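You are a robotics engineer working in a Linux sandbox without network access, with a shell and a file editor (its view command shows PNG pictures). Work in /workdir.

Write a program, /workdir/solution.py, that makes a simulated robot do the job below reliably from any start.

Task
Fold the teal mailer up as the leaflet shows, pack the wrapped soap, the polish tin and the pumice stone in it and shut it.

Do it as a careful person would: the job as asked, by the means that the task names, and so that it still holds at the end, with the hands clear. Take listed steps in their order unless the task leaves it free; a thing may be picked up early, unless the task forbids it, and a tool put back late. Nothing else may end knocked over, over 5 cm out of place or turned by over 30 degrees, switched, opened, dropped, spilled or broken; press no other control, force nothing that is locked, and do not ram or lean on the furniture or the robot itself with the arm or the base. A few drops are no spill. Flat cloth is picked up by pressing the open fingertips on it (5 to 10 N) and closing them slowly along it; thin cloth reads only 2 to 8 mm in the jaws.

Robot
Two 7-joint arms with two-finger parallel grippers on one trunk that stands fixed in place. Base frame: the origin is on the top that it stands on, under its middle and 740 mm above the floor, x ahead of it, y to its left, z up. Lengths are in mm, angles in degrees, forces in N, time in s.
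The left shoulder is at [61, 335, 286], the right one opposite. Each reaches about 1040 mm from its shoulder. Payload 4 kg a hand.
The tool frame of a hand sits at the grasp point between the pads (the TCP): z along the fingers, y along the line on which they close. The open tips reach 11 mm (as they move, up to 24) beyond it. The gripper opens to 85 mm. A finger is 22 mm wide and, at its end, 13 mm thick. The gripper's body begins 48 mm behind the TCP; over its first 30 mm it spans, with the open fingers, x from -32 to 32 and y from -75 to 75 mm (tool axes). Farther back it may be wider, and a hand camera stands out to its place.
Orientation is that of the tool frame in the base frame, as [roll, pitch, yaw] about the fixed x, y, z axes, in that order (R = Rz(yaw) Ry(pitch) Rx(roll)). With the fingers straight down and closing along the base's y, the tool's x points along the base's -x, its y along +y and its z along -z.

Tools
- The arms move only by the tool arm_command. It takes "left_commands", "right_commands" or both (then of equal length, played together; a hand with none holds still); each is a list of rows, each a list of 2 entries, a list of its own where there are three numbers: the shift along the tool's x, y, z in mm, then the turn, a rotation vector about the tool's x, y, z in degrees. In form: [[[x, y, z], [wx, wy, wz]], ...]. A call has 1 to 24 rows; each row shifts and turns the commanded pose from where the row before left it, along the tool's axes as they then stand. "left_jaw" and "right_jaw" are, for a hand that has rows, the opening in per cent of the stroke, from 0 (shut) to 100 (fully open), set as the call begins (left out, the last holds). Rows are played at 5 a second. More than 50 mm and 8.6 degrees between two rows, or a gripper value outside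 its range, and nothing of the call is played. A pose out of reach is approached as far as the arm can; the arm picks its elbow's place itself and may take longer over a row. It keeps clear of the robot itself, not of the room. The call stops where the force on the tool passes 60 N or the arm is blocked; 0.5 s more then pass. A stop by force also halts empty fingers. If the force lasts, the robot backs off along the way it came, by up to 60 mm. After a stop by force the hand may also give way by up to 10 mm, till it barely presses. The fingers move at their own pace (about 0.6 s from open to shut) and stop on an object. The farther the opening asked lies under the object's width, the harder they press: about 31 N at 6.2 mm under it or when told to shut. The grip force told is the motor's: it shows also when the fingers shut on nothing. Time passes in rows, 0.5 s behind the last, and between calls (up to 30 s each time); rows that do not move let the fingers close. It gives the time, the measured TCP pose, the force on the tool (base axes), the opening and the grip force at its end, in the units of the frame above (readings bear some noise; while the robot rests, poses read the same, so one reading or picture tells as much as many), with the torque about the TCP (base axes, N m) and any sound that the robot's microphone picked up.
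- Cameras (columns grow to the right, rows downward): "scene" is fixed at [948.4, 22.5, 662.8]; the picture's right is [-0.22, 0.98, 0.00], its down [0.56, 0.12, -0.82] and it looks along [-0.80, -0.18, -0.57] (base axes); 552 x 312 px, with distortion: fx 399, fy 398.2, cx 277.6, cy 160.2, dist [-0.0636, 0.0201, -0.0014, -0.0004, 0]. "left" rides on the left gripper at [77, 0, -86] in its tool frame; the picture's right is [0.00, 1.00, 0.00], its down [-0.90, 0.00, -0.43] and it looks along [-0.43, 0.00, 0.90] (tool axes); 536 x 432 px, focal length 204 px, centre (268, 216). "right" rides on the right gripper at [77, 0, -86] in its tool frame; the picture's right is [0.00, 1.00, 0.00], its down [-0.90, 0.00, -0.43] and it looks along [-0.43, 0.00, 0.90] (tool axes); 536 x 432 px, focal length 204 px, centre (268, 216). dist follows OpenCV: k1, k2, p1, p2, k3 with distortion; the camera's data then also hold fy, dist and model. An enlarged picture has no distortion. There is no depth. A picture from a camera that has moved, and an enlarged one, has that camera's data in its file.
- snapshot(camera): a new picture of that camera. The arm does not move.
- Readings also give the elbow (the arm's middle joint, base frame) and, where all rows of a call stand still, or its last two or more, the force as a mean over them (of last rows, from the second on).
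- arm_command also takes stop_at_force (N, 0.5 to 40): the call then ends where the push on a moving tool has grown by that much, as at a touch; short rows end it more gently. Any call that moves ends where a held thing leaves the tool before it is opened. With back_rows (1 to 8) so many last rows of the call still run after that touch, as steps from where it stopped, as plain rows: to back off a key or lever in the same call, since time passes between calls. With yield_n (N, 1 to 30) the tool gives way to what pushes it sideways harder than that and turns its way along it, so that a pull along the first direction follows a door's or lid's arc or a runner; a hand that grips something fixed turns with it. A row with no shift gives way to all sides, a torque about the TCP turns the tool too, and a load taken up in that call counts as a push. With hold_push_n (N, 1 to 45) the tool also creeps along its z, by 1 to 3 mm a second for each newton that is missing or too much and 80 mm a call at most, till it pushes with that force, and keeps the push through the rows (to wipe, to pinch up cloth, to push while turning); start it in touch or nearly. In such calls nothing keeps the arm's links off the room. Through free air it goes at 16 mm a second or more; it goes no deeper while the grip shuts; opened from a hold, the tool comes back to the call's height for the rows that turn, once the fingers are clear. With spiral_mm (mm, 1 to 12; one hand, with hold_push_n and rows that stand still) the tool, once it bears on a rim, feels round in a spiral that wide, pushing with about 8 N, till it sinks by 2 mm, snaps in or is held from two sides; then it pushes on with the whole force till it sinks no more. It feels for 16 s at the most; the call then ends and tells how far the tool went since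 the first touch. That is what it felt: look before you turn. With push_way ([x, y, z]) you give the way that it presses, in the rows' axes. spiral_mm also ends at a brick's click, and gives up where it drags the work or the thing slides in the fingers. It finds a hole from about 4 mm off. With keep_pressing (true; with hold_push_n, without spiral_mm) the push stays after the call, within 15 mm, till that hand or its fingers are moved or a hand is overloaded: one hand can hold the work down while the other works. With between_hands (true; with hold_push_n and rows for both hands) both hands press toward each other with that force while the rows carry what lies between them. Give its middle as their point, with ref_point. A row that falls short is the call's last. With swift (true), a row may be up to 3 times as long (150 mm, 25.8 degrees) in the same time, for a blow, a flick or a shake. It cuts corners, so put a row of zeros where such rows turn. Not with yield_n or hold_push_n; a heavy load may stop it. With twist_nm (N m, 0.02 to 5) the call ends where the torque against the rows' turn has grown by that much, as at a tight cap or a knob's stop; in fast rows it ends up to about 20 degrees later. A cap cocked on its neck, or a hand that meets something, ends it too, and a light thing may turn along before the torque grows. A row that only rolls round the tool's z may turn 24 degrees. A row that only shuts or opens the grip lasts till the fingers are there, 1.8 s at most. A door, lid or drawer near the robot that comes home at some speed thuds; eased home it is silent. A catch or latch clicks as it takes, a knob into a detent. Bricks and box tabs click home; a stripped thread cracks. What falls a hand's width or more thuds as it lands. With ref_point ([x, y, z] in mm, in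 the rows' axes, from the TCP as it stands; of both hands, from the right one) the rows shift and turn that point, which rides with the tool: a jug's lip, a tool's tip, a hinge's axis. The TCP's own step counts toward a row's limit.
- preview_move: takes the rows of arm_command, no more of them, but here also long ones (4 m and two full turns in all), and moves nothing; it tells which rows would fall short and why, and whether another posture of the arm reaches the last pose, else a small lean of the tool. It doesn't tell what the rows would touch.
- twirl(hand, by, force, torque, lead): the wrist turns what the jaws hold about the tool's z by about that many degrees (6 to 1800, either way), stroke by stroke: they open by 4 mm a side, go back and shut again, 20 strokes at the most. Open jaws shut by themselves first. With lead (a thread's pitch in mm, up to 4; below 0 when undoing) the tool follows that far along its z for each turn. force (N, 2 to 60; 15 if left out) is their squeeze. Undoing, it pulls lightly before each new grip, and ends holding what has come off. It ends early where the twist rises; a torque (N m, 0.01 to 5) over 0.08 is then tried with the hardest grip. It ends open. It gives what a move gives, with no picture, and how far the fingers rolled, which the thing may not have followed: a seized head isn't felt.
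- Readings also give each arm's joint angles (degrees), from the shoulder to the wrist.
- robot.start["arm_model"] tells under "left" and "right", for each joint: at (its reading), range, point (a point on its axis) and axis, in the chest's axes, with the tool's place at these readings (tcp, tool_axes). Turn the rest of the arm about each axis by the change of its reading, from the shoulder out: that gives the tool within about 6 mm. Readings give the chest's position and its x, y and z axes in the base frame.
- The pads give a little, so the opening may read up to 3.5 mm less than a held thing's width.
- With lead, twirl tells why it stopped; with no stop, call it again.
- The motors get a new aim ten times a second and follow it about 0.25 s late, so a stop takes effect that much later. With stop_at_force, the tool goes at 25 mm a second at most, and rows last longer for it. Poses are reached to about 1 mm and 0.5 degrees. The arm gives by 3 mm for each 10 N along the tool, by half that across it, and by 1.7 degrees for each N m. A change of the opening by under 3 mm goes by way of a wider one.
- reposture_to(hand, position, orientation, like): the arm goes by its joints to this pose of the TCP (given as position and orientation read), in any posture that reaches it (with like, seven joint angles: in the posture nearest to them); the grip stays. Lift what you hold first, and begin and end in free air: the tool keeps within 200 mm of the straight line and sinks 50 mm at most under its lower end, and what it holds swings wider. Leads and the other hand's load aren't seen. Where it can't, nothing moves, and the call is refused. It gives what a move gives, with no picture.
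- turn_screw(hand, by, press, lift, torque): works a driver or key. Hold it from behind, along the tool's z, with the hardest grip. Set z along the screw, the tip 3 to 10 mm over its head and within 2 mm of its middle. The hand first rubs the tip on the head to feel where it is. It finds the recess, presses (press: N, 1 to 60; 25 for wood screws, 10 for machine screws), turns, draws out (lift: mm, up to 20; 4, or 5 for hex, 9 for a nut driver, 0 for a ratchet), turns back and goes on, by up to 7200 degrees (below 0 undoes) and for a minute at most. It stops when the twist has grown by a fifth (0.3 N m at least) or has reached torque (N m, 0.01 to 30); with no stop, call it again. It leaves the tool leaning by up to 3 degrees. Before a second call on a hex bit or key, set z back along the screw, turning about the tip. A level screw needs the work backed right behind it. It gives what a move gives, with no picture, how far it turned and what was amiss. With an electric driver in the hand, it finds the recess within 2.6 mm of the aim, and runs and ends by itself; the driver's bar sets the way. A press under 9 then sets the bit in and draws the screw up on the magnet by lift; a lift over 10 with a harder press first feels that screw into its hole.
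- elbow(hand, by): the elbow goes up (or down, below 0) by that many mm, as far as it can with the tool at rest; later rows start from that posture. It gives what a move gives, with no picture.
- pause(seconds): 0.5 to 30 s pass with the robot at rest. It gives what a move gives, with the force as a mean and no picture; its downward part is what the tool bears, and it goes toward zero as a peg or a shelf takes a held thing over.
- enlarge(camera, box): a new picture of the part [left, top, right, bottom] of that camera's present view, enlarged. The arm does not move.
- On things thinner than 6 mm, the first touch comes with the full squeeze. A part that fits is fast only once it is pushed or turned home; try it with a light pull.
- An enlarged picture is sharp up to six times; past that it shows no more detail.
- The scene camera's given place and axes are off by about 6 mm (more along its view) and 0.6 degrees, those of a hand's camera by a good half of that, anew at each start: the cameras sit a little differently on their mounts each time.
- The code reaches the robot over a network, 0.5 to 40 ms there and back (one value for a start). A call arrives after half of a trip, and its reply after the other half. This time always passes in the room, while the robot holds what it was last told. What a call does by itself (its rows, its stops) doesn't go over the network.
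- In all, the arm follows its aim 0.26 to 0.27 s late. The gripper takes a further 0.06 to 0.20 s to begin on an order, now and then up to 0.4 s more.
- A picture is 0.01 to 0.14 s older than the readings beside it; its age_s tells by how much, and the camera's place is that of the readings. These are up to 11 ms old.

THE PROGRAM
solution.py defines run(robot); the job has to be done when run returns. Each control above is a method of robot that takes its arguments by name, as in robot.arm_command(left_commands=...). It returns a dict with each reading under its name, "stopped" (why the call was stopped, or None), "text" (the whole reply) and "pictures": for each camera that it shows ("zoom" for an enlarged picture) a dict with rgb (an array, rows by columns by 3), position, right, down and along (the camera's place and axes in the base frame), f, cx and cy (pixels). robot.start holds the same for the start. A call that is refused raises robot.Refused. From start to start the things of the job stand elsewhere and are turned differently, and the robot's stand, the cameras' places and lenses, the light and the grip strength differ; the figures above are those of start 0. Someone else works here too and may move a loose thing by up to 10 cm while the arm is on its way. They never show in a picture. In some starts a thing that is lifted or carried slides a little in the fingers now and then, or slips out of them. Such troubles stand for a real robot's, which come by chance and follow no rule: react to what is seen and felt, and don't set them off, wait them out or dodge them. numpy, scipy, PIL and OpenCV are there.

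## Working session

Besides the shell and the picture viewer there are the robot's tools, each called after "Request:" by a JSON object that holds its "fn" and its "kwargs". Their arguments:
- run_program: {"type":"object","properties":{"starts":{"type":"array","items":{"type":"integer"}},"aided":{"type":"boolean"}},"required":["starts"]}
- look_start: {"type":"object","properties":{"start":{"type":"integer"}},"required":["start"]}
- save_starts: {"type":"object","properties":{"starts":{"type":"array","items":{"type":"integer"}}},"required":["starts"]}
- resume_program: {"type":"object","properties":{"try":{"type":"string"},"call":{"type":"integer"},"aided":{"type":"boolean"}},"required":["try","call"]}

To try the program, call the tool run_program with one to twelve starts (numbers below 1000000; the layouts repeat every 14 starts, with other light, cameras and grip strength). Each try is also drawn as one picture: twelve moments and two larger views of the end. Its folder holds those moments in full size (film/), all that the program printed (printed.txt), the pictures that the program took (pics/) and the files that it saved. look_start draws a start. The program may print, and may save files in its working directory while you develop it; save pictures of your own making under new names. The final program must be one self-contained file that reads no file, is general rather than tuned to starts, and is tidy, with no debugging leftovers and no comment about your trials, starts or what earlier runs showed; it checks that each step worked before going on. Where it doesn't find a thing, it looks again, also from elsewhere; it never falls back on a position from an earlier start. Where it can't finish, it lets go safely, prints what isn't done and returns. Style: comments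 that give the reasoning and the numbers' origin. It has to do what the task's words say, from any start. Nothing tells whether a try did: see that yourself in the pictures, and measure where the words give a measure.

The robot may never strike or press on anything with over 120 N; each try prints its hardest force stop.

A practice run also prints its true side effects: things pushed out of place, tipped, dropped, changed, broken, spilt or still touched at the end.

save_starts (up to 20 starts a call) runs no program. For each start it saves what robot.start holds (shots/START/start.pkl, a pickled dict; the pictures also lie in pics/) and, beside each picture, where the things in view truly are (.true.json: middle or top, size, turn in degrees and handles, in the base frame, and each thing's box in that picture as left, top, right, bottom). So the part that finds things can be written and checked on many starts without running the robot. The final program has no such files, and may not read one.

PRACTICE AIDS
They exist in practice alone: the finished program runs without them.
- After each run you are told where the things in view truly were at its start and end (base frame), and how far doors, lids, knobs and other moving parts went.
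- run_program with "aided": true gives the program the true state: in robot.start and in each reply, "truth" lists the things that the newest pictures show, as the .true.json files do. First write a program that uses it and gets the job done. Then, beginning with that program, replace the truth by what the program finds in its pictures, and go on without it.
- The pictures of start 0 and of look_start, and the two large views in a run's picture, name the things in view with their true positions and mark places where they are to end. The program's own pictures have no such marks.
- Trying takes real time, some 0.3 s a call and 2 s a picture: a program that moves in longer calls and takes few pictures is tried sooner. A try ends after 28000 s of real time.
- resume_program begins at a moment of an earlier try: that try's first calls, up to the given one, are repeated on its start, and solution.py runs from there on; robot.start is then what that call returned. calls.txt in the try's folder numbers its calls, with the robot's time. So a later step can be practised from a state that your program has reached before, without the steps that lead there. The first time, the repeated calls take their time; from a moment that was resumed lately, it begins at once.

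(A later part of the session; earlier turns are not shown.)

View /workdir/pics/all_scene.png

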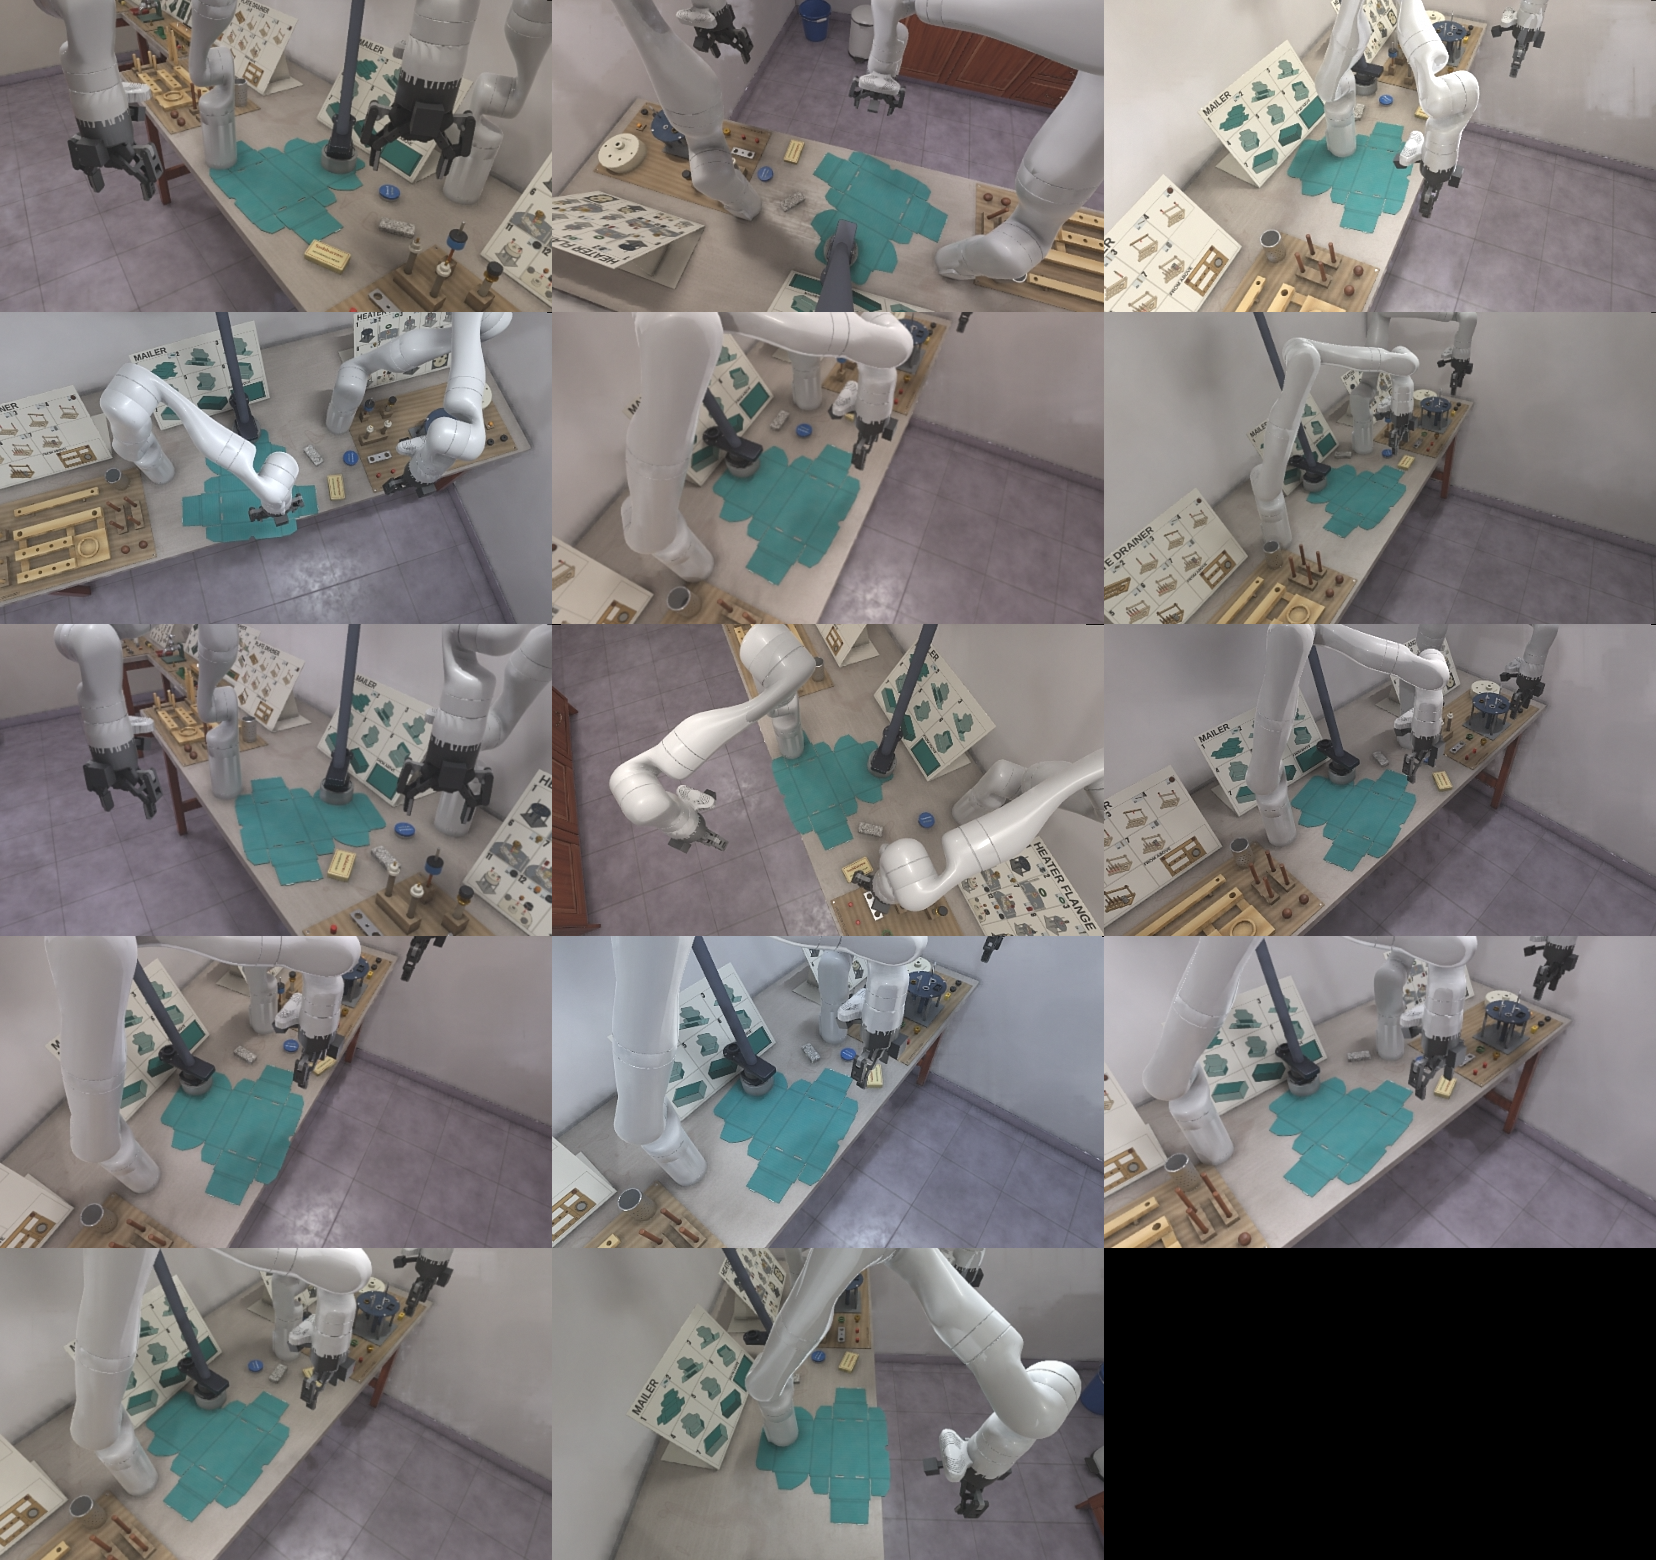

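```bash
cd /workdir; python3 -c "
import json,pickle
for i in range(14):
    print('==',i)
    seen={}
    for c in ['scene','left','right']:
        for t in json.load(open(f'shots/{i}/pics/000_{c}.true.json'))['things']:
            if any(k in t['name'] for k in ['mailer','soap','tin','pumice']) and 'heating' not in t['name']:
                t=dict(t); t.pop('box',None); seen[t['name']]=t
    for k,t in seen.items(): print('  ',t)
    d=pickle.load(open(f'shots/{i}/start.pkl','rb'))
    print('  ',[ (k,d[k]) for k in d if k in ('left_position','right_position','chest position','head pan, tilt')], d['pictures']['scene']['position'])
    print('  ', d['arm_model']['left']['point'][0], d['arm_model']['right']['point'][0])
"
```

```text
== 0
   {'name': 'teal mailer', 'centre': [135.0, -168.0, 2.0], 'size': [206.0, 113.0, 3.0], 'yaw': 48.0, 'tilt': 0, 'foot_top_z': [0.0, 3.0]}
   {'name': 'wrapped soap', 'centre': [358.0, 9.0, 9.0], 'size': [88.0, 50.0, 18.0], 'yaw': 72.0, 'tilt': 0, 'foot_top_z': [0.0, 18.0]}
   {'name': 'teal mailer inside', 'top': [132.0, -165.0, 3.0], 'size': [162.0, 86.0], 'yaw': 48.0}
   {'name': 'polish tin', 'centre': [112.0, 142.0, 9.0], 'size': [54.0, 54.0, 18.0], 'yaw': 180.0, 'tilt': 0, 'foot_top_z': [0.0, 18.0]}
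   {'name': 'pumice stone', 'centre': [235.0, 158.0, 9.0], 'size': [80.0, 36.0, 18.0], 'yaw': 82.0, 'tilt': 0, 'foot_top_z': [0.0, 18.0]}
   {'name': 'teal mailer right front ear', 'centre': [283.0, -133.0, 2.0], 'handles': [[293.0, -116.0, 2.0]], 'moves': 'turns', 'axis': [0.74, -0.67, 0.0], 'pivot': [267.0, -153.0, 2.0], 'now': -0.0, 'shut_open': [90.0, 0.0]}
   [('left_position', [446.7, 109.7, 327.7]), ('right_position', [498.8, -335.4, 244.3]), ('chest position', [-0.3, 0.5, 285.6])] [948.4  22.5 662.8]
   [60.0, 330.0, -128.3] [60.0, -330.0, -128.3]
== 1
   {'name': 'teal mailer', 'centre': [216.0, -78.0, 2.0], 'size': [206.0, 113.0, 3.0], 'yaw': 75.0, 'tilt': 0, 'foot_top_z': [0.0, 3.0]}
   {'name': 'wrapped soap', 'centre': [289.0, 247.0, 9.0], 'size': [88.0, 50.0, 18.0], 'yaw': -180.0, 'tilt': 0, 'foot_top_z': [0.0, 18.0]}
   {'name': 'teal mailer inside', 'top': [212.0, -77.0, 3.0], 'size': [162.0, 86.0], 'yaw': 75.0}
   {'name': 'polish tin', 'centre': [178.0, 314.0, 9.0], 'size': [54.0, 54.0, 18.0], 'yaw': -1.0, 'tilt': 0, 'foot_top_z': [0.0, 18.0]}
   {'name': 'pumice stone', 'centre': [111.0, 192.0, 9.0], 'size': [80.0, 36.0, 18.0], 'yaw': 139.0, 'tilt': 0, 'foot_top_z': [0.0, 18.0]}
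   {'name': 'teal mailer right front ear', 'centre': [331.0, 21.0, 2.0], 'handles': [[332.0, 40.0, 2.0]], 'moves': 'turns', 'axis': [0.97, -0.26, 0.0], 'pivot': [326.0, -4.0, 2.0], 'now': -0.0, 'shut_open': [90.0, 0.0]}
   {'name': 'teal mailer right outer wall', 'centre': [250.0, 52.0, 2.0], 'moves': 'turns', 'axis': [0.97, -0.26, 0.0], 'pivot': [242.0, 22.0, 2.0], 'now': -0.0, 'shut_open': [90.0, 0.0]}
   {'name': 'teal mailer front wall', 'centre': [299.0, -100.0, 2.0], 'moves': 'turns', 'axis': [-0.26, -0.97, 0.0], 'pivot': [270.0, -93.0, 2.0], 'now': 0.0, 'shut_open': [90.0, 0.0]}
   {'name': 'teal mailer right wall top', 'centre': [259.0, 84.0, 2.0], 'moves': 'turns', 'axis': [0.97, -0.26, 0.0], 'pivot': [258.0, 81.0, 2.0], 'now': 0.0, 'shut_open': [90.0, 0.0]}
   {'name': 'teal mailer right inner wall', 'centre': [268.0, 116.0, 2.0], 'handles': [[274.0, 138.0, 2.0]], 'moves': 'turns', 'axis': [0.97, -0.26, 0.0], 'pivot': [260.0, 87.0, 2.0], 'now': 0.0, 'shut_open': [90.0, 0.0]}
   {'name': 'teal mailer right back ear', 'centre': [165.0, 65.0, 2.0], 'handles': [[174.0, 83.0, 2.0]], 'moves': 'turns', 'axis': [0.97, -0.26, 0.0], 'pivot': [157.0, 41.0, 2.0], 'now': 0.0, 'shut_open': [90.0, 0.0]}
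   [('left_position', [382.1, 430.3, 316.1]), ('right_position', [376.3, 10.0, 236.6]), ('chest position', [0.2, -0.0, 285.8]), ('head pan, tilt', [15.0, 63.3])] [-96.8  17.  800.5]
   [60.0, 330.0, -128.3] [60.0, -330.0, -128.3]
== 2
   {'name': 'teal mailer', 'centre': [203.0, -388.0, 2.0], 'size': [206.0, 113.0, 3.0], 'yaw': 98.0, 'tilt': 0, 'foot_top_z': [0.0, 3.0]}
   {'name': 'wrapped soap', 'centre': [284.0, -67.0, 9.0], 'size': [88.0, 50.0, 18.0], 'yaw': 178.0, 'tilt': 0, 'foot_top_z': [0.0, 18.0]}
   {'name': 'teal mailer inside', 'top': [199.0, -388.0, 3.0], 'size': [162.0, 86.0], 'yaw': 98.0}
   {'name': 'polish tin', 'centre': [112.0, -52.0, 9.0], 'size': [54.0, 54.0, 18.0], 'yaw': -25.0, 'tilt': 0, 'foot_top_z': [0.0, 18.0]}
   {'name': 'pumice stone', 'centre': [38.0, -148.0, 9.0], 'size': [80.0, 36.0, 18.0], 'yaw': -81.0, 'tilt': 0, 'foot_top_z': [0.0, 18.0]}
   {'name': 'teal mailer left front ear', 'centre': [306.0, -499.0, 2.0], 'handles': [[304.0, -519.0, 2.0]], 'moves': 'turns', 'axis': [-0.99, -0.14, 0.0], 'pivot': [304.0, -474.0, 2.0], 'now': -0.0, 'shut_open': [90.0, 0.0]}
   {'name': 'teal mailer left inner wall', 'centre': [232.0, -587.0, 2.0], 'handles': [[235.0, -609.0, 2.0]], 'moves': 'turns', 'axis': [-0.99, -0.14, 0.0], 'pivot': [227.0, -557.0, 2.0], 'now': 0.0, 'shut_open': [90.0, 0.0]}
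   {'name': 'teal mailer left wall top', 'centre': [227.0, -554.0, 2.0], 'moves': 'turns', 'axis': [-0.99, -0.14, 0.0], 'pivot': [226.0, -550.0, 2.0], 'now': 0.0, 'shut_open': [90.0, 0.0]}
   {'name': 'teal mailer left outer wall', 'centre': [222.0, -520.0, 2.0], 'moves': 'turns', 'axis': [-0.99, -0.14, 0.0], 'pivot': [218.0, -490.0, 2.0], 'now': -0.0, 'shut_open': [90.0, 0.0]}
   {'name': 'teal mailer front wall', 'centre': [289.0, -375.0, 2.0], 'moves': 'turns', 'axis': [0.14, -0.99, 0.0], 'pivot': [259.0, -380.0, 2.0], 'now': 0.0, 'shut_open': [90.0, 0.0]}
   [('left_position', [540.6, -56.1, 290.8]), ('right_position', [441.1, -609.6, 257.2]), ('chest position', [0.1, 0.2, 285.8])] [  536.  -1158.   1014.3]
   [60.0, 330.0, -128.3] [60.0, -330.0, -128.3]
== 3
   {'name': 'teal mailer', 'centre': [266.0, -64.0, 2.0], 'size': [206.0, 113.0, 3.0], 'yaw': 79.0, 'tilt': 0, 'foot_top_z': [0.0, 3.0]}
   {'name': 'wrapped soap', 'centre': [292.0, 239.0, 9.0], 'size': [88.0, 50.0, 18.0], 'yaw': -12.0, 'tilt': 0, 'foot_top_z': [0.0, 18.0]}
   {'name': 'teal mailer inside', 'top': [263.0, -63.0, 3.0], 'size': [162.0, 86.0], 'yaw': 79.0}
   {'name': 'polish tin', 'centre': [206.0, 323.0, 9.0], 'size': [54.0, 54.0, 18.0], 'yaw': -16.0, 'tilt': 0, 'foot_top_z': [0.0, 18.0]}
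   {'name': 'pumice stone', 'centre': [157.0, 201.0, 9.0], 'size': [80.0, 36.0, 18.0], 'yaw': 19.0, 'tilt': 0, 'foot_top_z': [0.0, 18.0]}
   {'name': 'teal mailer right front ear', 'centre': [375.0, 42.0, 2.0], 'handles': [[375.0, 62.0, 2.0]], 'moves': 'turns', 'axis': [0.98, -0.19, 0.0], 'pivot': [372.0, 17.0, 2.0], 'now': -0.0, 'shut_open': [90.0, 0.0]}
   {'name': 'teal mailer front wall', 'centre': [352.0, -81.0, 2.0], 'moves': 'turns', 'axis': [-0.19, -0.98, 0.0], 'pivot': [322.0, -75.0, 2.0], 'now': -0.0, 'shut_open': [90.0, 0.0]}
   {'name': 'teal mailer right outer wall', 'centre': [292.0, 67.0, 2.0], 'moves': 'turns', 'axis': [0.98, -0.19, 0.0], 'pivot': [287.0, 37.0, 2.0], 'now': 0.0, 'shut_open': [90.0, 0.0]}
   {'name': 'teal mailer right wall top', 'centre': [299.0, 100.0, 2.0], 'moves': 'turns', 'axis': [0.98, -0.19, 0.0], 'pivot': [298.0, 97.0, 2.0], 'now': 0.0, 'shut_open': [90.0, 0.0]}
   {'name': 'teal mailer right inner wall', 'centre': [306.0, 133.0, 2.0], 'handles': [[310.0, 155.0, 2.0]], 'moves': 'turns', 'axis': [0.98, -0.19, 0.0], 'pivot': [300.0, 104.0, 2.0], 'now': 0.0, 'shut_open': [90.0, 0.0]}
   {'name': 'teal mailer right back ear', 'centre': [207.0, 75.0, 2.0], 'handles': [[214.0, 93.0, 2.0]], 'moves': 'turns', 'axis': [0.98, -0.19, 0.0], 'pivot': [200.0, 51.0, 2.0], 'now': 0.0, 'shut_open': [90.0, 0.0]}
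   {'name': 'teal mailer back wall', 'centre': [181.0, -47.0, 2.0], 'moves': 'turns', 'axis': [0.19, 0.98, 0.0], 'pivot': [211.0, -53.0, 2.0], 'now': -0.0, 'shut_open': [90.0, 0.0]}
   {'name': 'teal mailer left front ear', 'centre': [326.0, -203.0, 2.0], 'handles': [[319.0, -222.0, 2.0]], 'moves': 'turns', 'axis': [-0.98, 0.19, 0.0], 'pivot': [333.0, -179.0, 2.0], 'now': -0.0, 'shut_open': [90.0, 0.0]}
   {'name': 'teal mailer left outer wall', 'centre': [240.0, -196.0, 2.0], 'moves': 'turns', 'axis': [-0.98, 0.19, 0.0], 'pivot': [246.0, -166.0, 2.0], 'now': -0.0, 'shut_open': [90.0, 0.0]}
   [('left_position', [422.5, 342.4, 330.1]), ('right_position', [376.2, 0.1, 260.6]), ('chest position', [-0.1, -0.2, 285.7])] [ 618.3  -64.5 1333.3]
   [60.0, 330.0, -128.3] [60.0, -330.0, -128.3]
== 4
   {'name': 'teal mailer', 'centre': [242.0, -51.0, 2.0], 'size': [206.0, 113.0, 3.0], 'yaw': 87.0, 'tilt': 0, 'foot_top_z': [0.0, 3.0]}
   {'name': 'wrapped soap', 'centre': [254.0, 326.0, 9.0], 'size': [88.0, 50.0, 18.0], 'yaw': -8.0, 'tilt': 0, 'foot_top_z': [0.0, 18.0]}
   {'name': 'teal mailer inside', 'top': [238.0, -51.0, 3.0], 'size': [162.0, 86.0], 'yaw': 87.0}
   {'name': 'polish tin', 'centre': [112.0, 192.0, 9.0], 'size': [54.0, 54.0, 18.0], 'yaw': 178.0, 'tilt': 0, 'foot_top_z': [0.0, 18.0]}
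   {'name': 'pumice stone', 'centre': [16.0, 200.0, 9.0], 'size': [80.0, 36.0, 18.0], 'yaw': -90.0, 'tilt': 0, 'foot_top_z': [0.0, 18.0]}
   {'name': 'teal mailer right front ear', 'centre': [334.0, 69.0, 2.0], 'handles': [[331.0, 89.0, 2.0]], 'moves': 'turns', 'axis': [1.0, -0.05, 0.0], 'pivot': [334.0, 44.0, 2.0], 'now': -0.0, 'shut_open': [90.0, 0.0]}
   {'name': 'teal mailer front wall', 'centre': [329.0, -56.0, 2.0], 'moves': 'turns', 'axis': [-0.05, -1.0, 0.0], 'pivot': [298.0, -54.0, 2.0], 'now': 0.0, 'shut_open': [90.0, 0.0]}
   {'name': 'teal mailer right outer wall', 'centre': [249.0, 83.0, 2.0], 'moves': 'turns', 'axis': [1.0, -0.05, 0.0], 'pivot': [247.0, 52.0, 2.0], 'now': -0.0, 'shut_open': [90.0, 0.0]}
   {'name': 'teal mailer right wall top', 'centre': [250.0, 116.0, 2.0], 'moves': 'turns', 'axis': [1.0, -0.05, 0.0], 'pivot': [250.0, 113.0, 2.0], 'now': 0.0, 'shut_open': [90.0, 0.0]}
   {'name': 'teal mailer right inner wall', 'centre': [252.0, 150.0, 2.0], 'handles': [[253.0, 172.0, 2.0]], 'moves': 'turns', 'axis': [1.0, -0.05, 0.0], 'pivot': [250.0, 120.0, 2.0], 'now': 0.0, 'shut_open': [90.0, 0.0]}
   {'name': 'teal mailer right back ear', 'centre': [163.0, 78.0, 2.0], 'handles': [[167.0, 97.0, 2.0]], 'moves': 'turns', 'axis': [1.0, -0.05, 0.0], 'pivot': [159.0, 53.0, 2.0], 'now': 0.0, 'shut_open': [90.0, 0.0]}
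   {'name': 'teal mailer left front ear', 'centre': [321.0, -180.0, 2.0], 'handles': [[316.0, -200.0, 2.0]], 'moves': 'turns', 'axis': [-1.0, 0.05, 0.0], 'pivot': [325.0, -155.0, 2.0], 'now': -0.0, 'shut_open': [90.0, 0.0]}
   [('left_position', [471.1, 589.3, 280.4]), ('right_position', [374.0, 40.2, 233.4]), ('chest position', [-0.1, -0.1, 285.8])] [ 505.5 -432.1  883.6]
   [60.0, 330.0, -128.3] [60.0, -330.0, -128.3]
== 5
   {'name': 'teal mailer', 'centre': [237.0, 22.0, 2.0], 'size': [206.0, 113.0, 3.0], 'yaw': 84.0, 'tilt': 0, 'foot_top_z': [0.0, 3.0]}
   {'name': 'wrapped soap', 'centre': [290.0, 308.0, 9.0], 'size': [88.0, 50.0, 18.0], 'yaw': 90.0, 'tilt': 0, 'foot_top_z': [0.0, 18.0]}
   {'name': 'teal mailer inside', 'top': [233.0, 23.0, 3.0], 'size': [162.0, 86.0], 'yaw': 84.0}
   {'name': 'polish tin', 'centre': [185.0, 332.0, 9.0], 'size': [54.0, 54.0, 18.0], 'yaw': -50.0, 'tilt': 0, 'foot_top_z': [0.0, 18.0]}
   {'name': 'pumice stone', 'centre': [4.0, 232.0, 9.0], 'size': [80.0, 36.0, 18.0], 'yaw': -155.0, 'tilt': 0, 'foot_top_z': [0.0, 18.0]}
   {'name': 'teal mailer front wall', 'centre': [323.0, 14.0, 2.0], 'moves': 'turns', 'axis': [-0.1, -1.0, 0.0], 'pivot': [293.0, 17.0, 2.0], 'now': 0.0, 'shut_open': [90.0, 0.0]}
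   {'name': 'teal mailer right front ear', 'centre': [334.0, 138.0, 2.0], 'handles': [[332.0, 158.0, 2.0]], 'moves': 'turns', 'axis': [1.0, -0.1, 0.0], 'pivot': [334.0, 113.0, 2.0], 'now': -0.0, 'shut_open': [90.0, 0.0]}
   {'name': 'teal mailer left front ear', 'centre': [310.0, -110.0, 2.0], 'handles': [[304.0, -129.0, 2.0]], 'moves': 'turns', 'axis': [-1.0, 0.1, 0.0], 'pivot': [315.0, -85.0, 2.0], 'now': -0.0, 'shut_open': [90.0, 0.0]}
   {'name': 'teal mailer right outer wall', 'centre': [250.0, 156.0, 2.0], 'moves': 'turns', 'axis': [1.0, -0.1, 0.0], 'pivot': [247.0, 125.0, 2.0], 'now': -0.0, 'shut_open': [90.0, 0.0]}
   {'name': 'teal mailer left outer wall', 'centre': [224.0, -111.0, 2.0], 'moves': 'turns', 'axis': [-1.0, 0.1, 0.0], 'pivot': [227.0, -80.0, 2.0], 'now': -0.0, 'shut_open': [90.0, 0.0]}
   [('left_position', [427.3, 507.0, 321.6]), ('right_position', [375.8, 16.3, 308.1]), ('chest position', [0.2, -0.0, 285.9])] [  818.7 -1059.4  1101. ]
   [60.0, 330.0, -128.3] [60.0, -330.0, -128.3]
== 6
   {'name': 'teal mailer', 'centre': [164.0, -127.0, 2.0], 'size': [206.0, 113.0, 3.0], 'yaw': 28.0, 'tilt': 0, 'foot_top_z': [0.0, 3.0]}
   {'name': 'wrapped soap', 'centre': [297.0, 61.0, 9.0], 'size': [88.0, 50.0, 18.0], 'yaw': -5.0, 'tilt': 0, 'foot_top_z': [0.0, 18.0]}
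   {'name': 'teal mailer inside', 'top': [162.0, -123.0, 3.0], 'size': [162.0, 86.0], 'yaw': 28.0}
   {'name': 'polish tin', 'centre': [125.0, 204.0, 9.0], 'size': [54.0, 54.0, 18.0], 'yaw': -70.0, 'tilt': 0, 'foot_top_z': [0.0, 18.0]}
   {'name': 'pumice stone', 'centre': [248.0, 161.0, 9.0], 'size': [80.0, 36.0, 18.0], 'yaw': -140.0, 'tilt': 0, 'foot_top_z': [0.0, 18.0]}
   {'name': 'teal mailer right front ear', 'centre': [314.0, -145.0, 2.0], 'handles': [[330.0, -132.0, 2.0]], 'moves': 'turns', 'axis': [0.46, -0.89, 0.0], 'pivot': [293.0, -158.0, 2.0], 'now': -0.0, 'shut_open': [90.0, 0.0]}
   [('left_position', [404.6, 218.5, 277.4]), ('right_position', [499.2, -335.4, 244.6]), ('chest position', [-0.5, 0.6, 285.8])] [1014.3  111.2  691.5]
   [60.0, 330.0, -128.3] [60.0, -330.0, -128.3]
== 7
   {'name': 'teal mailer', 'centre': [165.0, -195.0, 2.0], 'size': [206.0, 113.0, 3.0], 'yaw': 46.0, 'tilt': 0, 'foot_top_z': [0.0, 3.0]}
   {'name': 'wrapped soap', 'centre': [381.0, 53.0, 9.0], 'size': [88.0, 50.0, 18.0], 'yaw': 139.0, 'tilt': 0, 'foot_top_z': [0.0, 18.0]}
   {'name': 'teal mailer inside', 'top': [163.0, -192.0, 3.0], 'size': [162.0, 86.0], 'yaw': 46.0}
   {'name': 'polish tin', 'centre': [139.0, 210.0, 9.0], 'size': [54.0, 54.0, 18.0], 'yaw': 126.0, 'tilt': 0, 'foot_top_z': [0.0, 18.0]}
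   {'name': 'pumice stone', 'centre': [242.0, 47.0, 9.0], 'size': [80.0, 36.0, 18.0], 'yaw': -80.0, 'tilt': 0, 'foot_top_z': [0.0, 18.0]}
   {'name': 'teal mailer right inner wall', 'centre': [306.0, -51.0, 2.0], 'handles': [[321.0, -35.0, 2.0]], 'moves': 'turns', 'axis': [0.72, -0.7, 0.0], 'pivot': [285.0, -73.0, 2.0], 'now': 0.0, 'shut_open': [90.0, 0.0]}
   [('left_position', [445.1, 115.5, 232.4]), ('right_position', [499.0, -335.2, 244.5]), ('chest position', [-0.3, 0.5, 285.9])] [ 552.8   27.1 1026.2]
   [60.0, 330.0, -128.3] [60.0, -330.0, -128.3]
== 8
   {'name': 'teal mailer', 'centre': [213.0, -69.0, 2.0], 'size': [206.0, 113.0, 3.0], 'yaw': 106.0, 'tilt': 0, 'foot_top_z': [0.0, 3.0]}
   {'name': 'wrapped soap', 'centre': [300.0, 222.0, 9.0], 'size': [88.0, 50.0, 18.0], 'yaw': -36.0, 'tilt': 0, 'foot_top_z': [0.0, 18.0]}
   {'name': 'teal mailer inside', 'top': [209.0, -70.0, 3.0], 'size': [162.0, 86.0], 'yaw': 106.0}
   {'name': 'polish tin', 'centre': [181.0, 285.0, 9.0], 'size': [54.0, 54.0, 18.0], 'yaw': 132.0, 'tilt': 0, 'foot_top_z': [0.0, 18.0]}
   {'name': 'pumice stone', 'centre': [47.0, 163.0, 9.0], 'size': [80.0, 36.0, 18.0], 'yaw': -20.0, 'tilt': 0, 'foot_top_z': [0.0, 18.0]}
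   {'name': 'teal mailer front wall', 'centre': [296.0, -44.0, 2.0], 'moves': 'turns', 'axis': [0.28, -0.96, 0.0], 'pivot': [267.0, -53.0, 2.0], 'now': 0.0, 'shut_open': [90.0, 0.0]}
   {'name': 'teal mailer left front ear', 'centre': [330.0, -164.0, 2.0], 'handles': [[332.0, -184.0, 2.0]], 'moves': 'turns', 'axis': [-0.96, -0.28, 0.0], 'pivot': [325.0, -140.0, 2.0], 'now': -0.0, 'shut_open': [90.0, 0.0]}
   {'name': 'teal mailer right front ear', 'centre': [260.0, 75.0, 2.0], 'handles': [[251.0, 93.0, 2.0]], 'moves': 'turns', 'axis': [0.96, 0.28, 0.0], 'pivot': [269.0, 52.0, 2.0], 'now': -0.0, 'shut_open': [90.0, 0.0]}
   {'name': 'teal mailer left outer wall', 'centre': [251.0, -197.0, 2.0], 'moves': 'turns', 'axis': [-0.96, -0.28, 0.0], 'pivot': [242.0, -168.0, 2.0], 'now': -0.0, 'shut_open': [90.0, 0.0]}
   [('left_position', [423.4, 462.3, 258.6]), ('right_position', [375.1, -30.2, 279.4]), ('chest position', [0.1, -0.1, 285.7])] [ 837.9 -719.9 1037.9]
   [60.0, 330.0, -128.3] [60.0, -330.0, -128.3]
== 9
   {'name': 'teal mailer', 'centre': [246.0, -46.0, 2.0], 'size': [206.0, 113.0, 3.0], 'yaw': 99.0, 'tilt': 0, 'foot_top_z': [0.0, 3.0]}
   {'name': 'wrapped soap', 'centre': [321.0, 261.0, 9.0], 'size': [88.0, 50.0, 18.0], 'yaw': 71.0, 'tilt': 0, 'foot_top_z': [0.0, 18.0]}
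   {'name': 'teal mailer inside', 'top': [242.0, -46.0, 3.0], 'size': [162.0, 86.0], 'yaw': 99.0}
   {'name': 'polish tin', 'centre': [195.0, 278.0, 9.0], 'size': [54.0, 54.0, 18.0], 'yaw': -160.0, 'tilt': 0, 'foot_top_z': [0.0, 18.0]}
   {'name': 'pumice stone', 'centre': [77.0, 170.0, 9.0], 'size': [80.0, 36.0, 18.0], 'yaw': 172.0, 'tilt': 0, 'foot_top_z': [0.0, 18.0]}
   {'name': 'teal mailer front wall', 'centre': [332.0, -32.0, 2.0], 'moves': 'turns', 'axis': [0.16, -0.99, 0.0], 'pivot': [302.0, -37.0, 2.0], 'now': 0.0, 'shut_open': [90.0, 0.0]}
   {'name': 'teal mailer right front ear', 'centre': [311.0, 91.0, 2.0], 'handles': [[304.0, 110.0, 2.0]], 'moves': 'turns', 'axis': [0.99, 0.16, 0.0], 'pivot': [317.0, 67.0, 2.0], 'now': -0.0, 'shut_open': [90.0, 0.0]}
   {'name': 'teal mailer right outer wall', 'centre': [225.0, 87.0, 2.0], 'moves': 'turns', 'axis': [0.99, 0.16, 0.0], 'pivot': [230.0, 56.0, 2.0], 'now': -0.0, 'shut_open': [90.0, 0.0]}
   {'name': 'teal mailer left front ear', 'centre': [350.0, -155.0, 2.0], 'handles': [[350.0, -175.0, 2.0]], 'moves': 'turns', 'axis': [-0.99, -0.16, 0.0], 'pivot': [348.0, -130.0, 2.0], 'now': -0.0, 'shut_open': [90.0, 0.0]}
   {'name': 'teal mailer right wall top', 'centre': [219.0, 120.0, 2.0], 'moves': 'turns', 'axis': [0.99, 0.16, 0.0], 'pivot': [220.0, 117.0, 2.0], 'now': 0.0, 'shut_open': [90.0, 0.0]}
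   {'name': 'teal mailer right inner wall', 'centre': [214.0, 153.0, 2.0], 'handles': [[211.0, 175.0, 2.0]], 'moves': 'turns', 'axis': [0.99, 0.16, 0.0], 'pivot': [219.0, 123.0, 2.0], 'now': 0.0, 'shut_open': [90.0, 0.0]}
   {'name': 'teal mailer left outer wall', 'centre': [267.0, -178.0, 2.0], 'moves': 'turns', 'axis': [-0.99, -0.16, 0.0], 'pivot': [262.0, -148.0, 2.0], 'now': -0.0, 'shut_open': [90.0, 0.0]}
   {'name': 'teal mailer back wall', 'centre': [160.0, -60.0, 2.0], 'moves': 'turns', 'axis': [-0.16, 0.99, 0.0], 'pivot': [190.0, -55.0, 2.0], 'now': -0.0, 'shut_open': [90.0, 0.0]}
   {'name': 'teal mailer right back ear', 'centre': [142.0, 64.0, 2.0], 'handles': [[142.0, 84.0, 2.0]], 'moves': 'turns', 'axis': [0.99, 0.16, 0.0], 'pivot': [144.0, 39.0, 2.0], 'now': 0.0, 'shut_open': [90.0, 0.0]}
   [('left_position', [469.7, 417.6, 340.4]), ('right_position', [375.3, 23.9, 285.0]), ('chest position', [-0.0, 0.1, 285.7])] [ 532.5 -405.7  878. ]
   [60.0, 330.0, -128.3] [60.0, -330.0, -128.3]
== 10
   {'name': 'teal mailer', 'centre': [224.0, -34.0, 2.0], 'size': [206.0, 113.0, 3.0], 'yaw': 100.0, 'tilt': 0, 'foot_top_z': [0.0, 3.0]}
   {'name': 'wrapped soap', 'centre': [282.0, 247.0, 9.0], 'size': [88.0, 50.0, 18.0], 'yaw': 126.0, 'tilt': 0, 'foot_top_z': [0.0, 18.0]}
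   {'name': 'teal mailer inside', 'top': [220.0, -35.0, 3.0], 'size': [162.0, 86.0], 'yaw': 100.0}
   {'name': 'polish tin', 'centre': [162.0, 271.0, 9.0], 'size': [54.0, 54.0, 18.0], 'yaw': 180.0, 'tilt': 0, 'foot_top_z': [0.0, 18.0]}
   {'name': 'pumice stone', 'centre': [54.0, 202.0, 9.0], 'size': [80.0, 36.0, 18.0], 'yaw': 158.0, 'tilt': 0, 'foot_top_z': [0.0, 18.0]}
   {'name': 'teal mailer front wall', 'centre': [309.0, -18.0, 2.0], 'moves': 'turns', 'axis': [0.18, -0.98, 0.0], 'pivot': [279.0, -24.0, 2.0], 'now': 0.0, 'shut_open': [90.0, 0.0]}
   {'name': 'teal mailer right front ear', 'centre': [286.0, 104.0, 2.0], 'handles': [[278.0, 123.0, 2.0]], 'moves': 'turns', 'axis': [0.98, 0.18, 0.0], 'pivot': [292.0, 80.0, 2.0], 'now': -0.0, 'shut_open': [90.0, 0.0]}
   {'name': 'teal mailer right outer wall', 'centre': [200.0, 98.0, 2.0], 'moves': 'turns', 'axis': [0.98, 0.18, 0.0], 'pivot': [205.0, 68.0, 2.0], 'now': -0.0, 'shut_open': [90.0, 0.0]}
   {'name': 'teal mailer left front ear', 'centre': [331.0, -141.0, 2.0], 'handles': [[330.0, -161.0, 2.0]], 'moves': 'turns', 'axis': [-0.98, -0.18, 0.0], 'pivot': [328.0, -116.0, 2.0], 'now': -0.0, 'shut_open': [90.0, 0.0]}
   {'name': 'teal mailer right wall top', 'centre': [194.0, 131.0, 2.0], 'moves': 'turns', 'axis': [0.98, 0.18, 0.0], 'pivot': [194.0, 128.0, 2.0], 'now': 0.0, 'shut_open': [90.0, 0.0]}
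   {'name': 'teal mailer right inner wall', 'centre': [187.0, 164.0, 2.0], 'handles': [[183.0, 186.0, 2.0]], 'moves': 'turns', 'axis': [0.98, 0.18, 0.0], 'pivot': [193.0, 134.0, 2.0], 'now': 0.0, 'shut_open': [90.0, 0.0]}
   {'name': 'teal mailer left outer wall', 'centre': [248.0, -166.0, 2.0], 'moves': 'turns', 'axis': [-0.98, -0.18, 0.0], 'pivot': [243.0, -135.0, 2.0], 'now': -0.0, 'shut_open': [90.0, 0.0]}
   [('left_position', [414.6, 627.5, 317.6]), ('right_position', [373.3, 45.8, 285.2]), ('chest position', [0.1, 0.1, 286.0])] [ 589.8 -392.3  847.5]
   [60.0, 330.0, -128.3] [60.0, -330.0, -128.3]
== 11
   {'name': 'teal mailer', 'centre': [258.0, -1.0, 2.0], 'size': [206.0, 113.0, 3.0], 'yaw': 102.0, 'tilt': 0, 'foot_top_z': [0.0, 3.0]}
   {'name': 'wrapped soap', 'centre': [321.0, 319.0, 9.0], 'size': [88.0, 50.0, 18.0], 'yaw': -66.0, 'tilt': 0, 'foot_top_z': [0.0, 18.0]}
   {'name': 'teal mailer inside', 'top': [254.0, -2.0, 3.0], 'size': [162.0, 86.0], 'yaw': 102.0}
   {'name': 'polish tin', 'centre': [186.0, 361.0, 9.0], 'size': [54.0, 54.0, 18.0], 'yaw': -163.0, 'tilt': 0, 'foot_top_z': [0.0, 18.0]}
   {'name': 'pumice stone', 'centre': [4.0, 225.0, 9.0], 'size': [80.0, 36.0, 18.0], 'yaw': -121.0, 'tilt': 0, 'foot_top_z': [0.0, 18.0]}
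   {'name': 'teal mailer front wall', 'centre': [343.0, 16.0, 2.0], 'moves': 'turns', 'axis': [0.2, -0.98, 0.0], 'pivot': [313.0, 10.0, 2.0], 'now': 0.0, 'shut_open': [90.0, 0.0]}
   {'name': 'teal mailer right front ear', 'centre': [316.0, 139.0, 2.0], 'handles': [[309.0, 157.0, 2.0]], 'moves': 'turns', 'axis': [0.98, 0.2, 0.0], 'pivot': [324.0, 114.0, 2.0], 'now': -0.0, 'shut_open': [90.0, 0.0]}
   {'name': 'teal mailer left front ear', 'centre': [367.0, -106.0, 2.0], 'handles': [[367.0, -126.0, 2.0]], 'moves': 'turns', 'axis': [-0.98, -0.2, 0.0], 'pivot': [364.0, -81.0, 2.0], 'now': -0.0, 'shut_open': [90.0, 0.0]}
   {'name': 'teal mailer right outer wall', 'centre': [231.0, 130.0, 2.0], 'moves': 'turns', 'axis': [0.98, 0.2, 0.0], 'pivot': [237.0, 100.0, 2.0], 'now': -0.0, 'shut_open': [90.0, 0.0]}
   {'name': 'teal mailer right wall top', 'centre': [224.0, 163.0, 2.0], 'moves': 'turns', 'axis': [0.98, 0.2, 0.0], 'pivot': [225.0, 160.0, 2.0], 'now': 0.0, 'shut_open': [90.0, 0.0]}
   [('left_position', [420.1, 624.2, 270.0]), ('right_position', [451.9, 85.7, 244.2]), ('chest position', [-0.1, 0.1, 285.8])] [ 797.5 -382.1  750.1]
   [60.0, 330.0, -128.3] [60.0, -330.0, -128.3]
== 12
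   {'name': 'teal mailer', 'centre': [185.0, -97.0, 2.0], 'size': [206.0, 113.0, 3.0], 'yaw': 95.0, 'tilt': 0, 'foot_top_z': [0.0, 3.0]}
   {'name': 'wrapped soap', 'centre': [213.0, 275.0, 9.0], 'size': [88.0, 50.0, 18.0], 'yaw': -33.0, 'tilt': 0, 'foot_top_z': [0.0, 18.0]}
   {'name': 'teal mailer inside', 'top': [181.0, -98.0, 3.0], 'size': [162.0, 86.0], 'yaw': 95.0}
   {'name': 'polish tin', 'centre': [24.0, 193.0, 9.0], 'size': [54.0, 54.0, 18.0], 'yaw': -35.0, 'tilt': 0, 'foot_top_z': [0.0, 18.0]}
   {'name': 'pumice stone', 'centre': [106.0, 217.0, 9.0], 'size': [80.0, 36.0, 18.0], 'yaw': -79.0, 'tilt': 0, 'foot_top_z': [0.0, 18.0]}
   {'name': 'teal mailer right front ear', 'centre': [259.0, 34.0, 2.0], 'handles': [[254.0, 53.0, 2.0]], 'moves': 'turns', 'axis': [1.0, 0.09, 0.0], 'pivot': [264.0, 10.0, 2.0], 'now': -0.0, 'shut_open': [90.0, 0.0]}
   {'name': 'teal mailer front wall', 'centre': [271.0, -90.0, 2.0], 'moves': 'turns', 'axis': [0.09, -1.0, 0.0], 'pivot': [241.0, -93.0, 2.0], 'now': 0.0, 'shut_open': [90.0, 0.0]}
   {'name': 'teal mailer right outer wall', 'centre': [173.0, 36.0, 2.0], 'moves': 'turns', 'axis': [1.0, 0.09, 0.0], 'pivot': [176.0, 5.0, 2.0], 'now': -0.0, 'shut_open': [90.0, 0.0]}
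   {'name': 'teal mailer right wall top', 'centre': [170.0, 70.0, 2.0], 'moves': 'turns', 'axis': [1.0, 0.09, 0.0], 'pivot': [171.0, 66.0, 2.0], 'now': 0.0, 'shut_open': [90.0, 0.0]}
   {'name': 'teal mailer right inner wall', 'centre': [167.0, 103.0, 2.0], 'handles': [[166.0, 125.0, 2.0]], 'moves': 'turns', 'axis': [1.0, 0.09, 0.0], 'pivot': [170.0, 73.0, 2.0], 'now': 0.0, 'shut_open': [90.0, 0.0]}
   [('left_position', [413.5, 449.0, 293.3]), ('right_position', [374.2, 39.4, 259.9]), ('chest position', [-0.2, 0.0, 285.7])] [ 605.5 -415.9  834. ]
   [60.0, 330.0, -128.3] [60.0, -330.0, -128.3]
== 13
   {'name': 'teal mailer', 'centre': [270.0, -368.0, 2.0], 'size': [206.0, 113.0, 3.0], 'yaw': 90.0, 'tilt': 0, 'foot_top_z': [0.0, 3.0]}
   {'name': 'wrapped soap', 'centre': [262.0, -20.0, 9.0], 'size': [88.0, 50.0, 18.0], 'yaw': -108.0, 'tilt': 0, 'foot_top_z': [0.0, 18.0]}
   {'name': 'teal mailer inside', 'top': [266.0, -368.0, 3.0], 'size': [162.0, 86.0], 'yaw': 90.0}
   {'name': 'polish tin', 'centre': [148.0, 0.0, 9.0], 'size': [54.0, 54.0, 18.0], 'yaw': -111.0, 'tilt': 0, 'foot_top_z': [0.0, 18.0]}
   {'name': 'pumice stone', 'centre': [49.0, -110.0, 9.0], 'size': [80.0, 36.0, 18.0], 'yaw': 4.0, 'tilt': 0, 'foot_top_z': [0.0, 18.0]}
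   {'name': 'teal mailer left front ear', 'centre': [356.0, -493.0, 2.0], 'handles': [[352.0, -513.0, 2.0]], 'moves': 'turns', 'axis': [-1.0, 0.0, 0.0], 'pivot': [358.0, -468.0, 2.0], 'now': -0.0, 'shut_open': [90.0, 0.0]}
   {'name': 'teal mailer left inner wall', 'centre': [270.0, -569.0, 2.0], 'handles': [[270.0, -592.0, 2.0]], 'moves': 'turns', 'axis': [-1.0, 0.0, 0.0], 'pivot': [270.0, -539.0, 2.0], 'now': 0.0, 'shut_open': [90.0, 0.0]}
   {'name': 'teal mailer left wall top', 'centre': [270.0, -536.0, 2.0], 'moves': 'turns', 'axis': [-1.0, 0.0, 0.0], 'pivot': [270.0, -533.0, 2.0], 'now': 0.0, 'shut_open': [90.0, 0.0]}
   {'name': 'teal mailer left outer wall', 'centre': [270.0, -502.0, 2.0], 'moves': 'turns', 'axis': [-1.0, 0.0, 0.0], 'pivot': [270.0, -472.0, 2.0], 'now': -0.0, 'shut_open': [90.0, 0.0]}
   {'name': 'teal mailer front wall', 'centre': [357.0, -368.0, 2.0], 'moves': 'turns', 'axis': [0.0, -1.0, 0.0], 'pivot': [327.0, -368.0, 2.0], 'now': -0.0, 'shut_open': [90.0, 0.0]}
   {'name': 'teal mailer right front ear', 'centre': [356.0, -243.0, 2.0], 'handles': [[352.0, -224.0, 2.0]], 'moves': 'turns', 'axis': [1.0, 0.0, 0.0], 'pivot': [358.0, -268.0, 2.0], 'now': -0.0, 'shut_open': [90.0, 0.0]}
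   {'name': 'teal mailer left back ear', 'centre': [184.0, -493.0, 2.0], 'handles': [[188.0, -513.0, 2.0]], 'moves': 'turns', 'axis': [-1.0, 0.0, 0.0], 'pivot': [182.0, -468.0, 2.0], 'now': 0.0, 'shut_open': [90.0, 0.0]}
   {'name': 'teal mailer right inner wall', 'centre': [270.0, -167.0, 2.0], 'handles': [[270.0, -145.0, 2.0]], 'moves': 'turns', 'axis': [1.0, 0.0, 0.0], 'pivot': [270.0, -197.0, 2.0], 'now': 0.0, 'shut_open': [90.0, 0.0]}
   {'name': 'teal mailer right wall top', 'centre': [270.0, -200.0, 2.0], 'moves': 'turns', 'axis': [1.0, 0.0, 0.0], 'pivot': [270.0, -204.0, 2.0], 'now': 0.0, 'shut_open': [90.0, 0.0]}
   [('left_position', [540.6, -55.3, 286.6]), ('right_position', [481.5, -578.1, 239.2]), ('chest position', [-0.1, -0.2, 285.8])] [ 237.2 -811.3  847.8]
   [60.0, 330.0, -128.3] [60.0, -330.0, -128.3]
```

View /workdir/runs/002_start1/pics/000_scene.png

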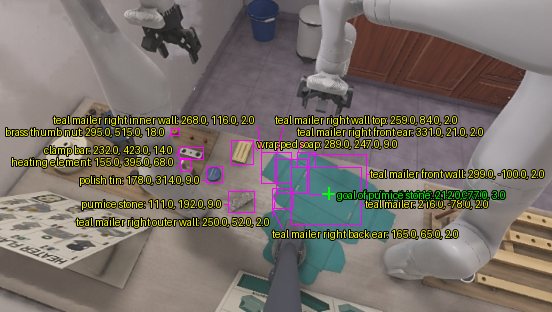

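```bash
cd /workdir; cat > solution.py <<'EOF'
import numpy as np, os, sys
from PIL import Image
def run(robot):
    print(os.getcwd(), sys.version)
    r=robot.enlarge(camera="scene", box=[90,35,270,190])
    print(r['text'])
    print({k:(v if k!='rgb' else v.shape) for k,v in r['pictures']['zoom'].items()})
    r=robot.enlarge(camera="scene", box=[170,110,330,240])
    print(r.get('truth'))
    print([m for m in dir(robot) if not m.startswith('_')])
EOF
```

```text
(no output)
```

Request:
{"fn": "run_program", "kwargs": {"starts": [2], "aided": true}}

```text
start 2: the program ran to its end; ended at 0 s after 2 calls; force stops 0; side effects: none; picture: runs/003_start2/film.png
truly, at the start (base frame, mm): teal mailer middle [203.0, -388.0, 2.0], turned 98.0 degrees; wrapped soap middle [284.0, -67.0, 9.0], turned 178.0 degrees; teal mailer inside top [199.0, -388.0, 3.0], turned 98.0 degrees; polish tin middle [112.0, -52.0, 9.0], turned -25.0 degrees; pumice stone middle [38.0, -148.0, 9.0], turned -81.0 degrees; ball finial middle [298.0, -738.0, 17.0], turned 90.0 degrees; teal mailer left front ear middle [306.0, -499.0, 2.0], turned to -0.0 degrees (shut 90.0, open 0.0); tall peg middle [225.0, -738.0, 59.0], turned 90.0 degrees; teal mailer left inner wall middle [232.0, -587.0, 2.0], turned to 0.0 degrees (shut 90.0, open 0.0); ball finial middle [298.0, -798.0, 17.0], turned 90.0 degrees; teal mailer left wall top middle [227.0, -554.0, 2.0], turned to 0.0 degrees (shut 90.0, open 0.0); tall peg middle [225.0, -795.0, 59.0], turned 90.0 degrees; teal mailer left outer wall middle [222.0, -520.0, 2.0], turned to -0.0 degrees (shut 90.0, open 0.0); tall peg middle [160.0, -738.0, 59.0], turned 90.0 degrees; teal mailer front wall middle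 [289.0, -375.0, 2.0], turned to 0.0 degrees (shut 90.0, open 0.0); tall peg middle [160.0, -795.0, 59.0], turned 90.0 degrees
truly, at the end (base frame, mm): teal mailer middle [203.0, -388.0, 2.0], turned 98.0 degrees; wrapped soap middle [284.0, -67.0, 9.0], turned 178.0 degrees; teal mailer inside top [199.0, -388.0, 3.0], turned 98.0 degrees; polish tin middle [112.0, -52.0, 9.0], turned -25.0 degrees; pumice stone middle [38.0, -148.0, 9.0], turned -81.0 degrees; ball finial middle [298.0, -738.0, 17.0], turned 90.0 degrees; teal mailer left front ear middle [306.0, -499.0, 2.0], turned to -0.0 degrees (shut 90.0, open 0.0); tall peg middle [225.0, -738.0, 59.0], turned 90.0 degrees; teal mailer left inner wall middle [232.0, -587.0, 2.0], turned to 0.0 degrees (shut 90.0, open 0.0); ball finial middle [298.0, -798.0, 17.0], turned 90.0 degrees; teal mailer left wall top middle [227.0, -554.0, 2.0], turned to 0.0 degrees (shut 90.0, open 0.0); tall peg middle [225.0, -795.0, 59.0], turned 90.0 degrees; teal mailer left outer wall middle [222.0, -520.0, 2.0], turned to -0.0 degrees (shut 90.0, open 0.0); tall peg middle [160.0, -738.0, 59.0], turned 90.0 degrees; teal mailer front wall middle [289.0, -375.0, 2.0], turned to 0.0 degrees (shut 90.0, open 0.0); tall peg middle [160.0, -795.0, 59.0], turned 90.0 degrees
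truly, parts that move: teal mailer left front ear turns from 90 (shut) to 0 (open) degrees: -0 at the start, -0 to -0 on the way, -0 at the end; teal mailer left inner wall turns from 90 (shut) to 0 (open) degrees: 0 at the start, 0 to 0 on the way, 0 at the end; teal mailer left wall top turns from 90 (shut) to 0 (open) degrees: 0 at the start, 0 to 0 on the way, 0 at the end; teal mailer left outer wall turns from 90 (shut) to 0 (open) degrees: -0 at the start, -0 to -0 on the way, -0 at the end; teal mailer front wall turns from 90 (shut) to 0 (open) degrees: 0 at the start, 0 to 0 on the way, 0 at the end
 552, 3)}
[{'name': 'teal mailer', 'centre': [203.0, -388.0, 2.0], 'size': [206.0, 113.0, 3.0], 'yaw': 98.0, 'tilt': 0, 'foot_top_z': [0.0, 3.0]}, {'name': 'wrapped soap', 'centre': [284.0, -67.0, 9.0], 'size': [88.0, 50.0, 18.0], 'yaw': 178.0, 'tilt': 0, 'foot_top_z': [0.0, 18.0]}, {'name': 'teal mailer inside', 'top': [199.0, -388.0, 3.0], 'size': [162.0, 86.0], 'yaw': 98.0}, {'name': 'polish tin', 'centre': [112.0, -52.0, 9.0], 'size': [54.0, 54.0, 18.0], 'yaw': -25.0, 'tilt': 0, 'foot_top_z': [0.0, 18.0]}, {'name': 'pumice stone', 'centre': [38.0, -148.0, 9.0], 'size': [80.0, 36.0, 18.0], 'yaw': -81.0, 'tilt': 0, 'foot_top_z': [0.0, 18.0]}, {'name': 'ball finial', 'centre': [298.0, -738.0, 17.0], 'size': [28.0, 28.0, 26.0], 'yaw': 90.0, 'tilt': 0, 'foot_top_z': [4.0, 31.0]}, {'name': 'teal mailer left front ear', 'centre': [306.0, -499.0, 2.0], 'handles': [[304.0, -519.0, 2.0]], 'moves': 'turns', 'axis': [-0.99, -0.14, 0.0], 'pivot': [304.0, -474.0, 2.0], 'now': -0.0, 'shut_open': [90.0, 0.0]}, {'name': 'tall peg', 'centre': [225.0, -738.0, 59.0], 'size': [12.0, 12.0, 110.0], 'yaw': 90.0, 'tilt': 0, 'foot_top_z': [4.0, 114.0]}, {'name': 'teal mailer left inner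 wall', 'centre': [232.0, -587.0, 2.0], 'handles': [[235.0, -609.0, 2.0]], 'moves': 'turns', 'axis': [-0.99, -0.14, 0.0], 'pivot': [227.0, -557.0, 2.0], 'now': 0.0, 'shut_open': [90.0, 0.0]}, {'name': 'ball finial', 'centre': [298.0, -798.0, 17.0], 'size': [28.0, 28.0, 26.0], 'yaw': 90.0, 'tilt': 0, 'foot_top_z': [4.0, 31.0]}, {'name': 'teal mailer left wall top', 'centre': [227.0, -554.0, 2.0], 'moves': 'turns', 'axis': [-0.99, -0.14, 0.0], 'pivot': [226.0, -550.0, 2.0], 'now': 0.0, 'shut_open': [90.0, 0.0]}, {'name': 'tall peg', 'centre': [225.0, -795.0, 59.0], 'size': [12.0, 12.0, 110.0], 'yaw': 90.0, 'tilt': 0, 'foot_top_z': [4.0, 114.0]}, {'name': 'teal mailer left outer wall', 'centre': [222.0, -520.0, 2.0], 'moves': 'turns', 'axis': [-0.99, -0.14, 0.0], 'pivot': [218.0, -490.0, 2.0], 'now': -0.0, 'shut_open': [90.0, 0.0]}, {'name': 'tall peg', 'centre': [160.0, -738.0, 59.0], 'size': [12.0, 12.0, 110.0], 'yaw': 90.0, 'tilt': 0, 'foot_top_z': [4.0, 114.0]}, {'name': 'teal mailer front wall', 'centre': [289.0, -375.0, 2.0], 'moves': 'turns', 'axis': [0.14, -0.99, 0.0], 'pivot': [259.0, -380.0, 2.0], 'now': 0.0, 'shut_open': [90.0, 0.0]}, {'name': 'tall peg', 'centre': [160.0, -795.0, 59.0], 'size': [12.0, 12.0, 110.0], 'yaw': 90.0, 'tilt': 0, 'foot_top_z': [4.0, 114.0]}]
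['Refused', 'start']
```

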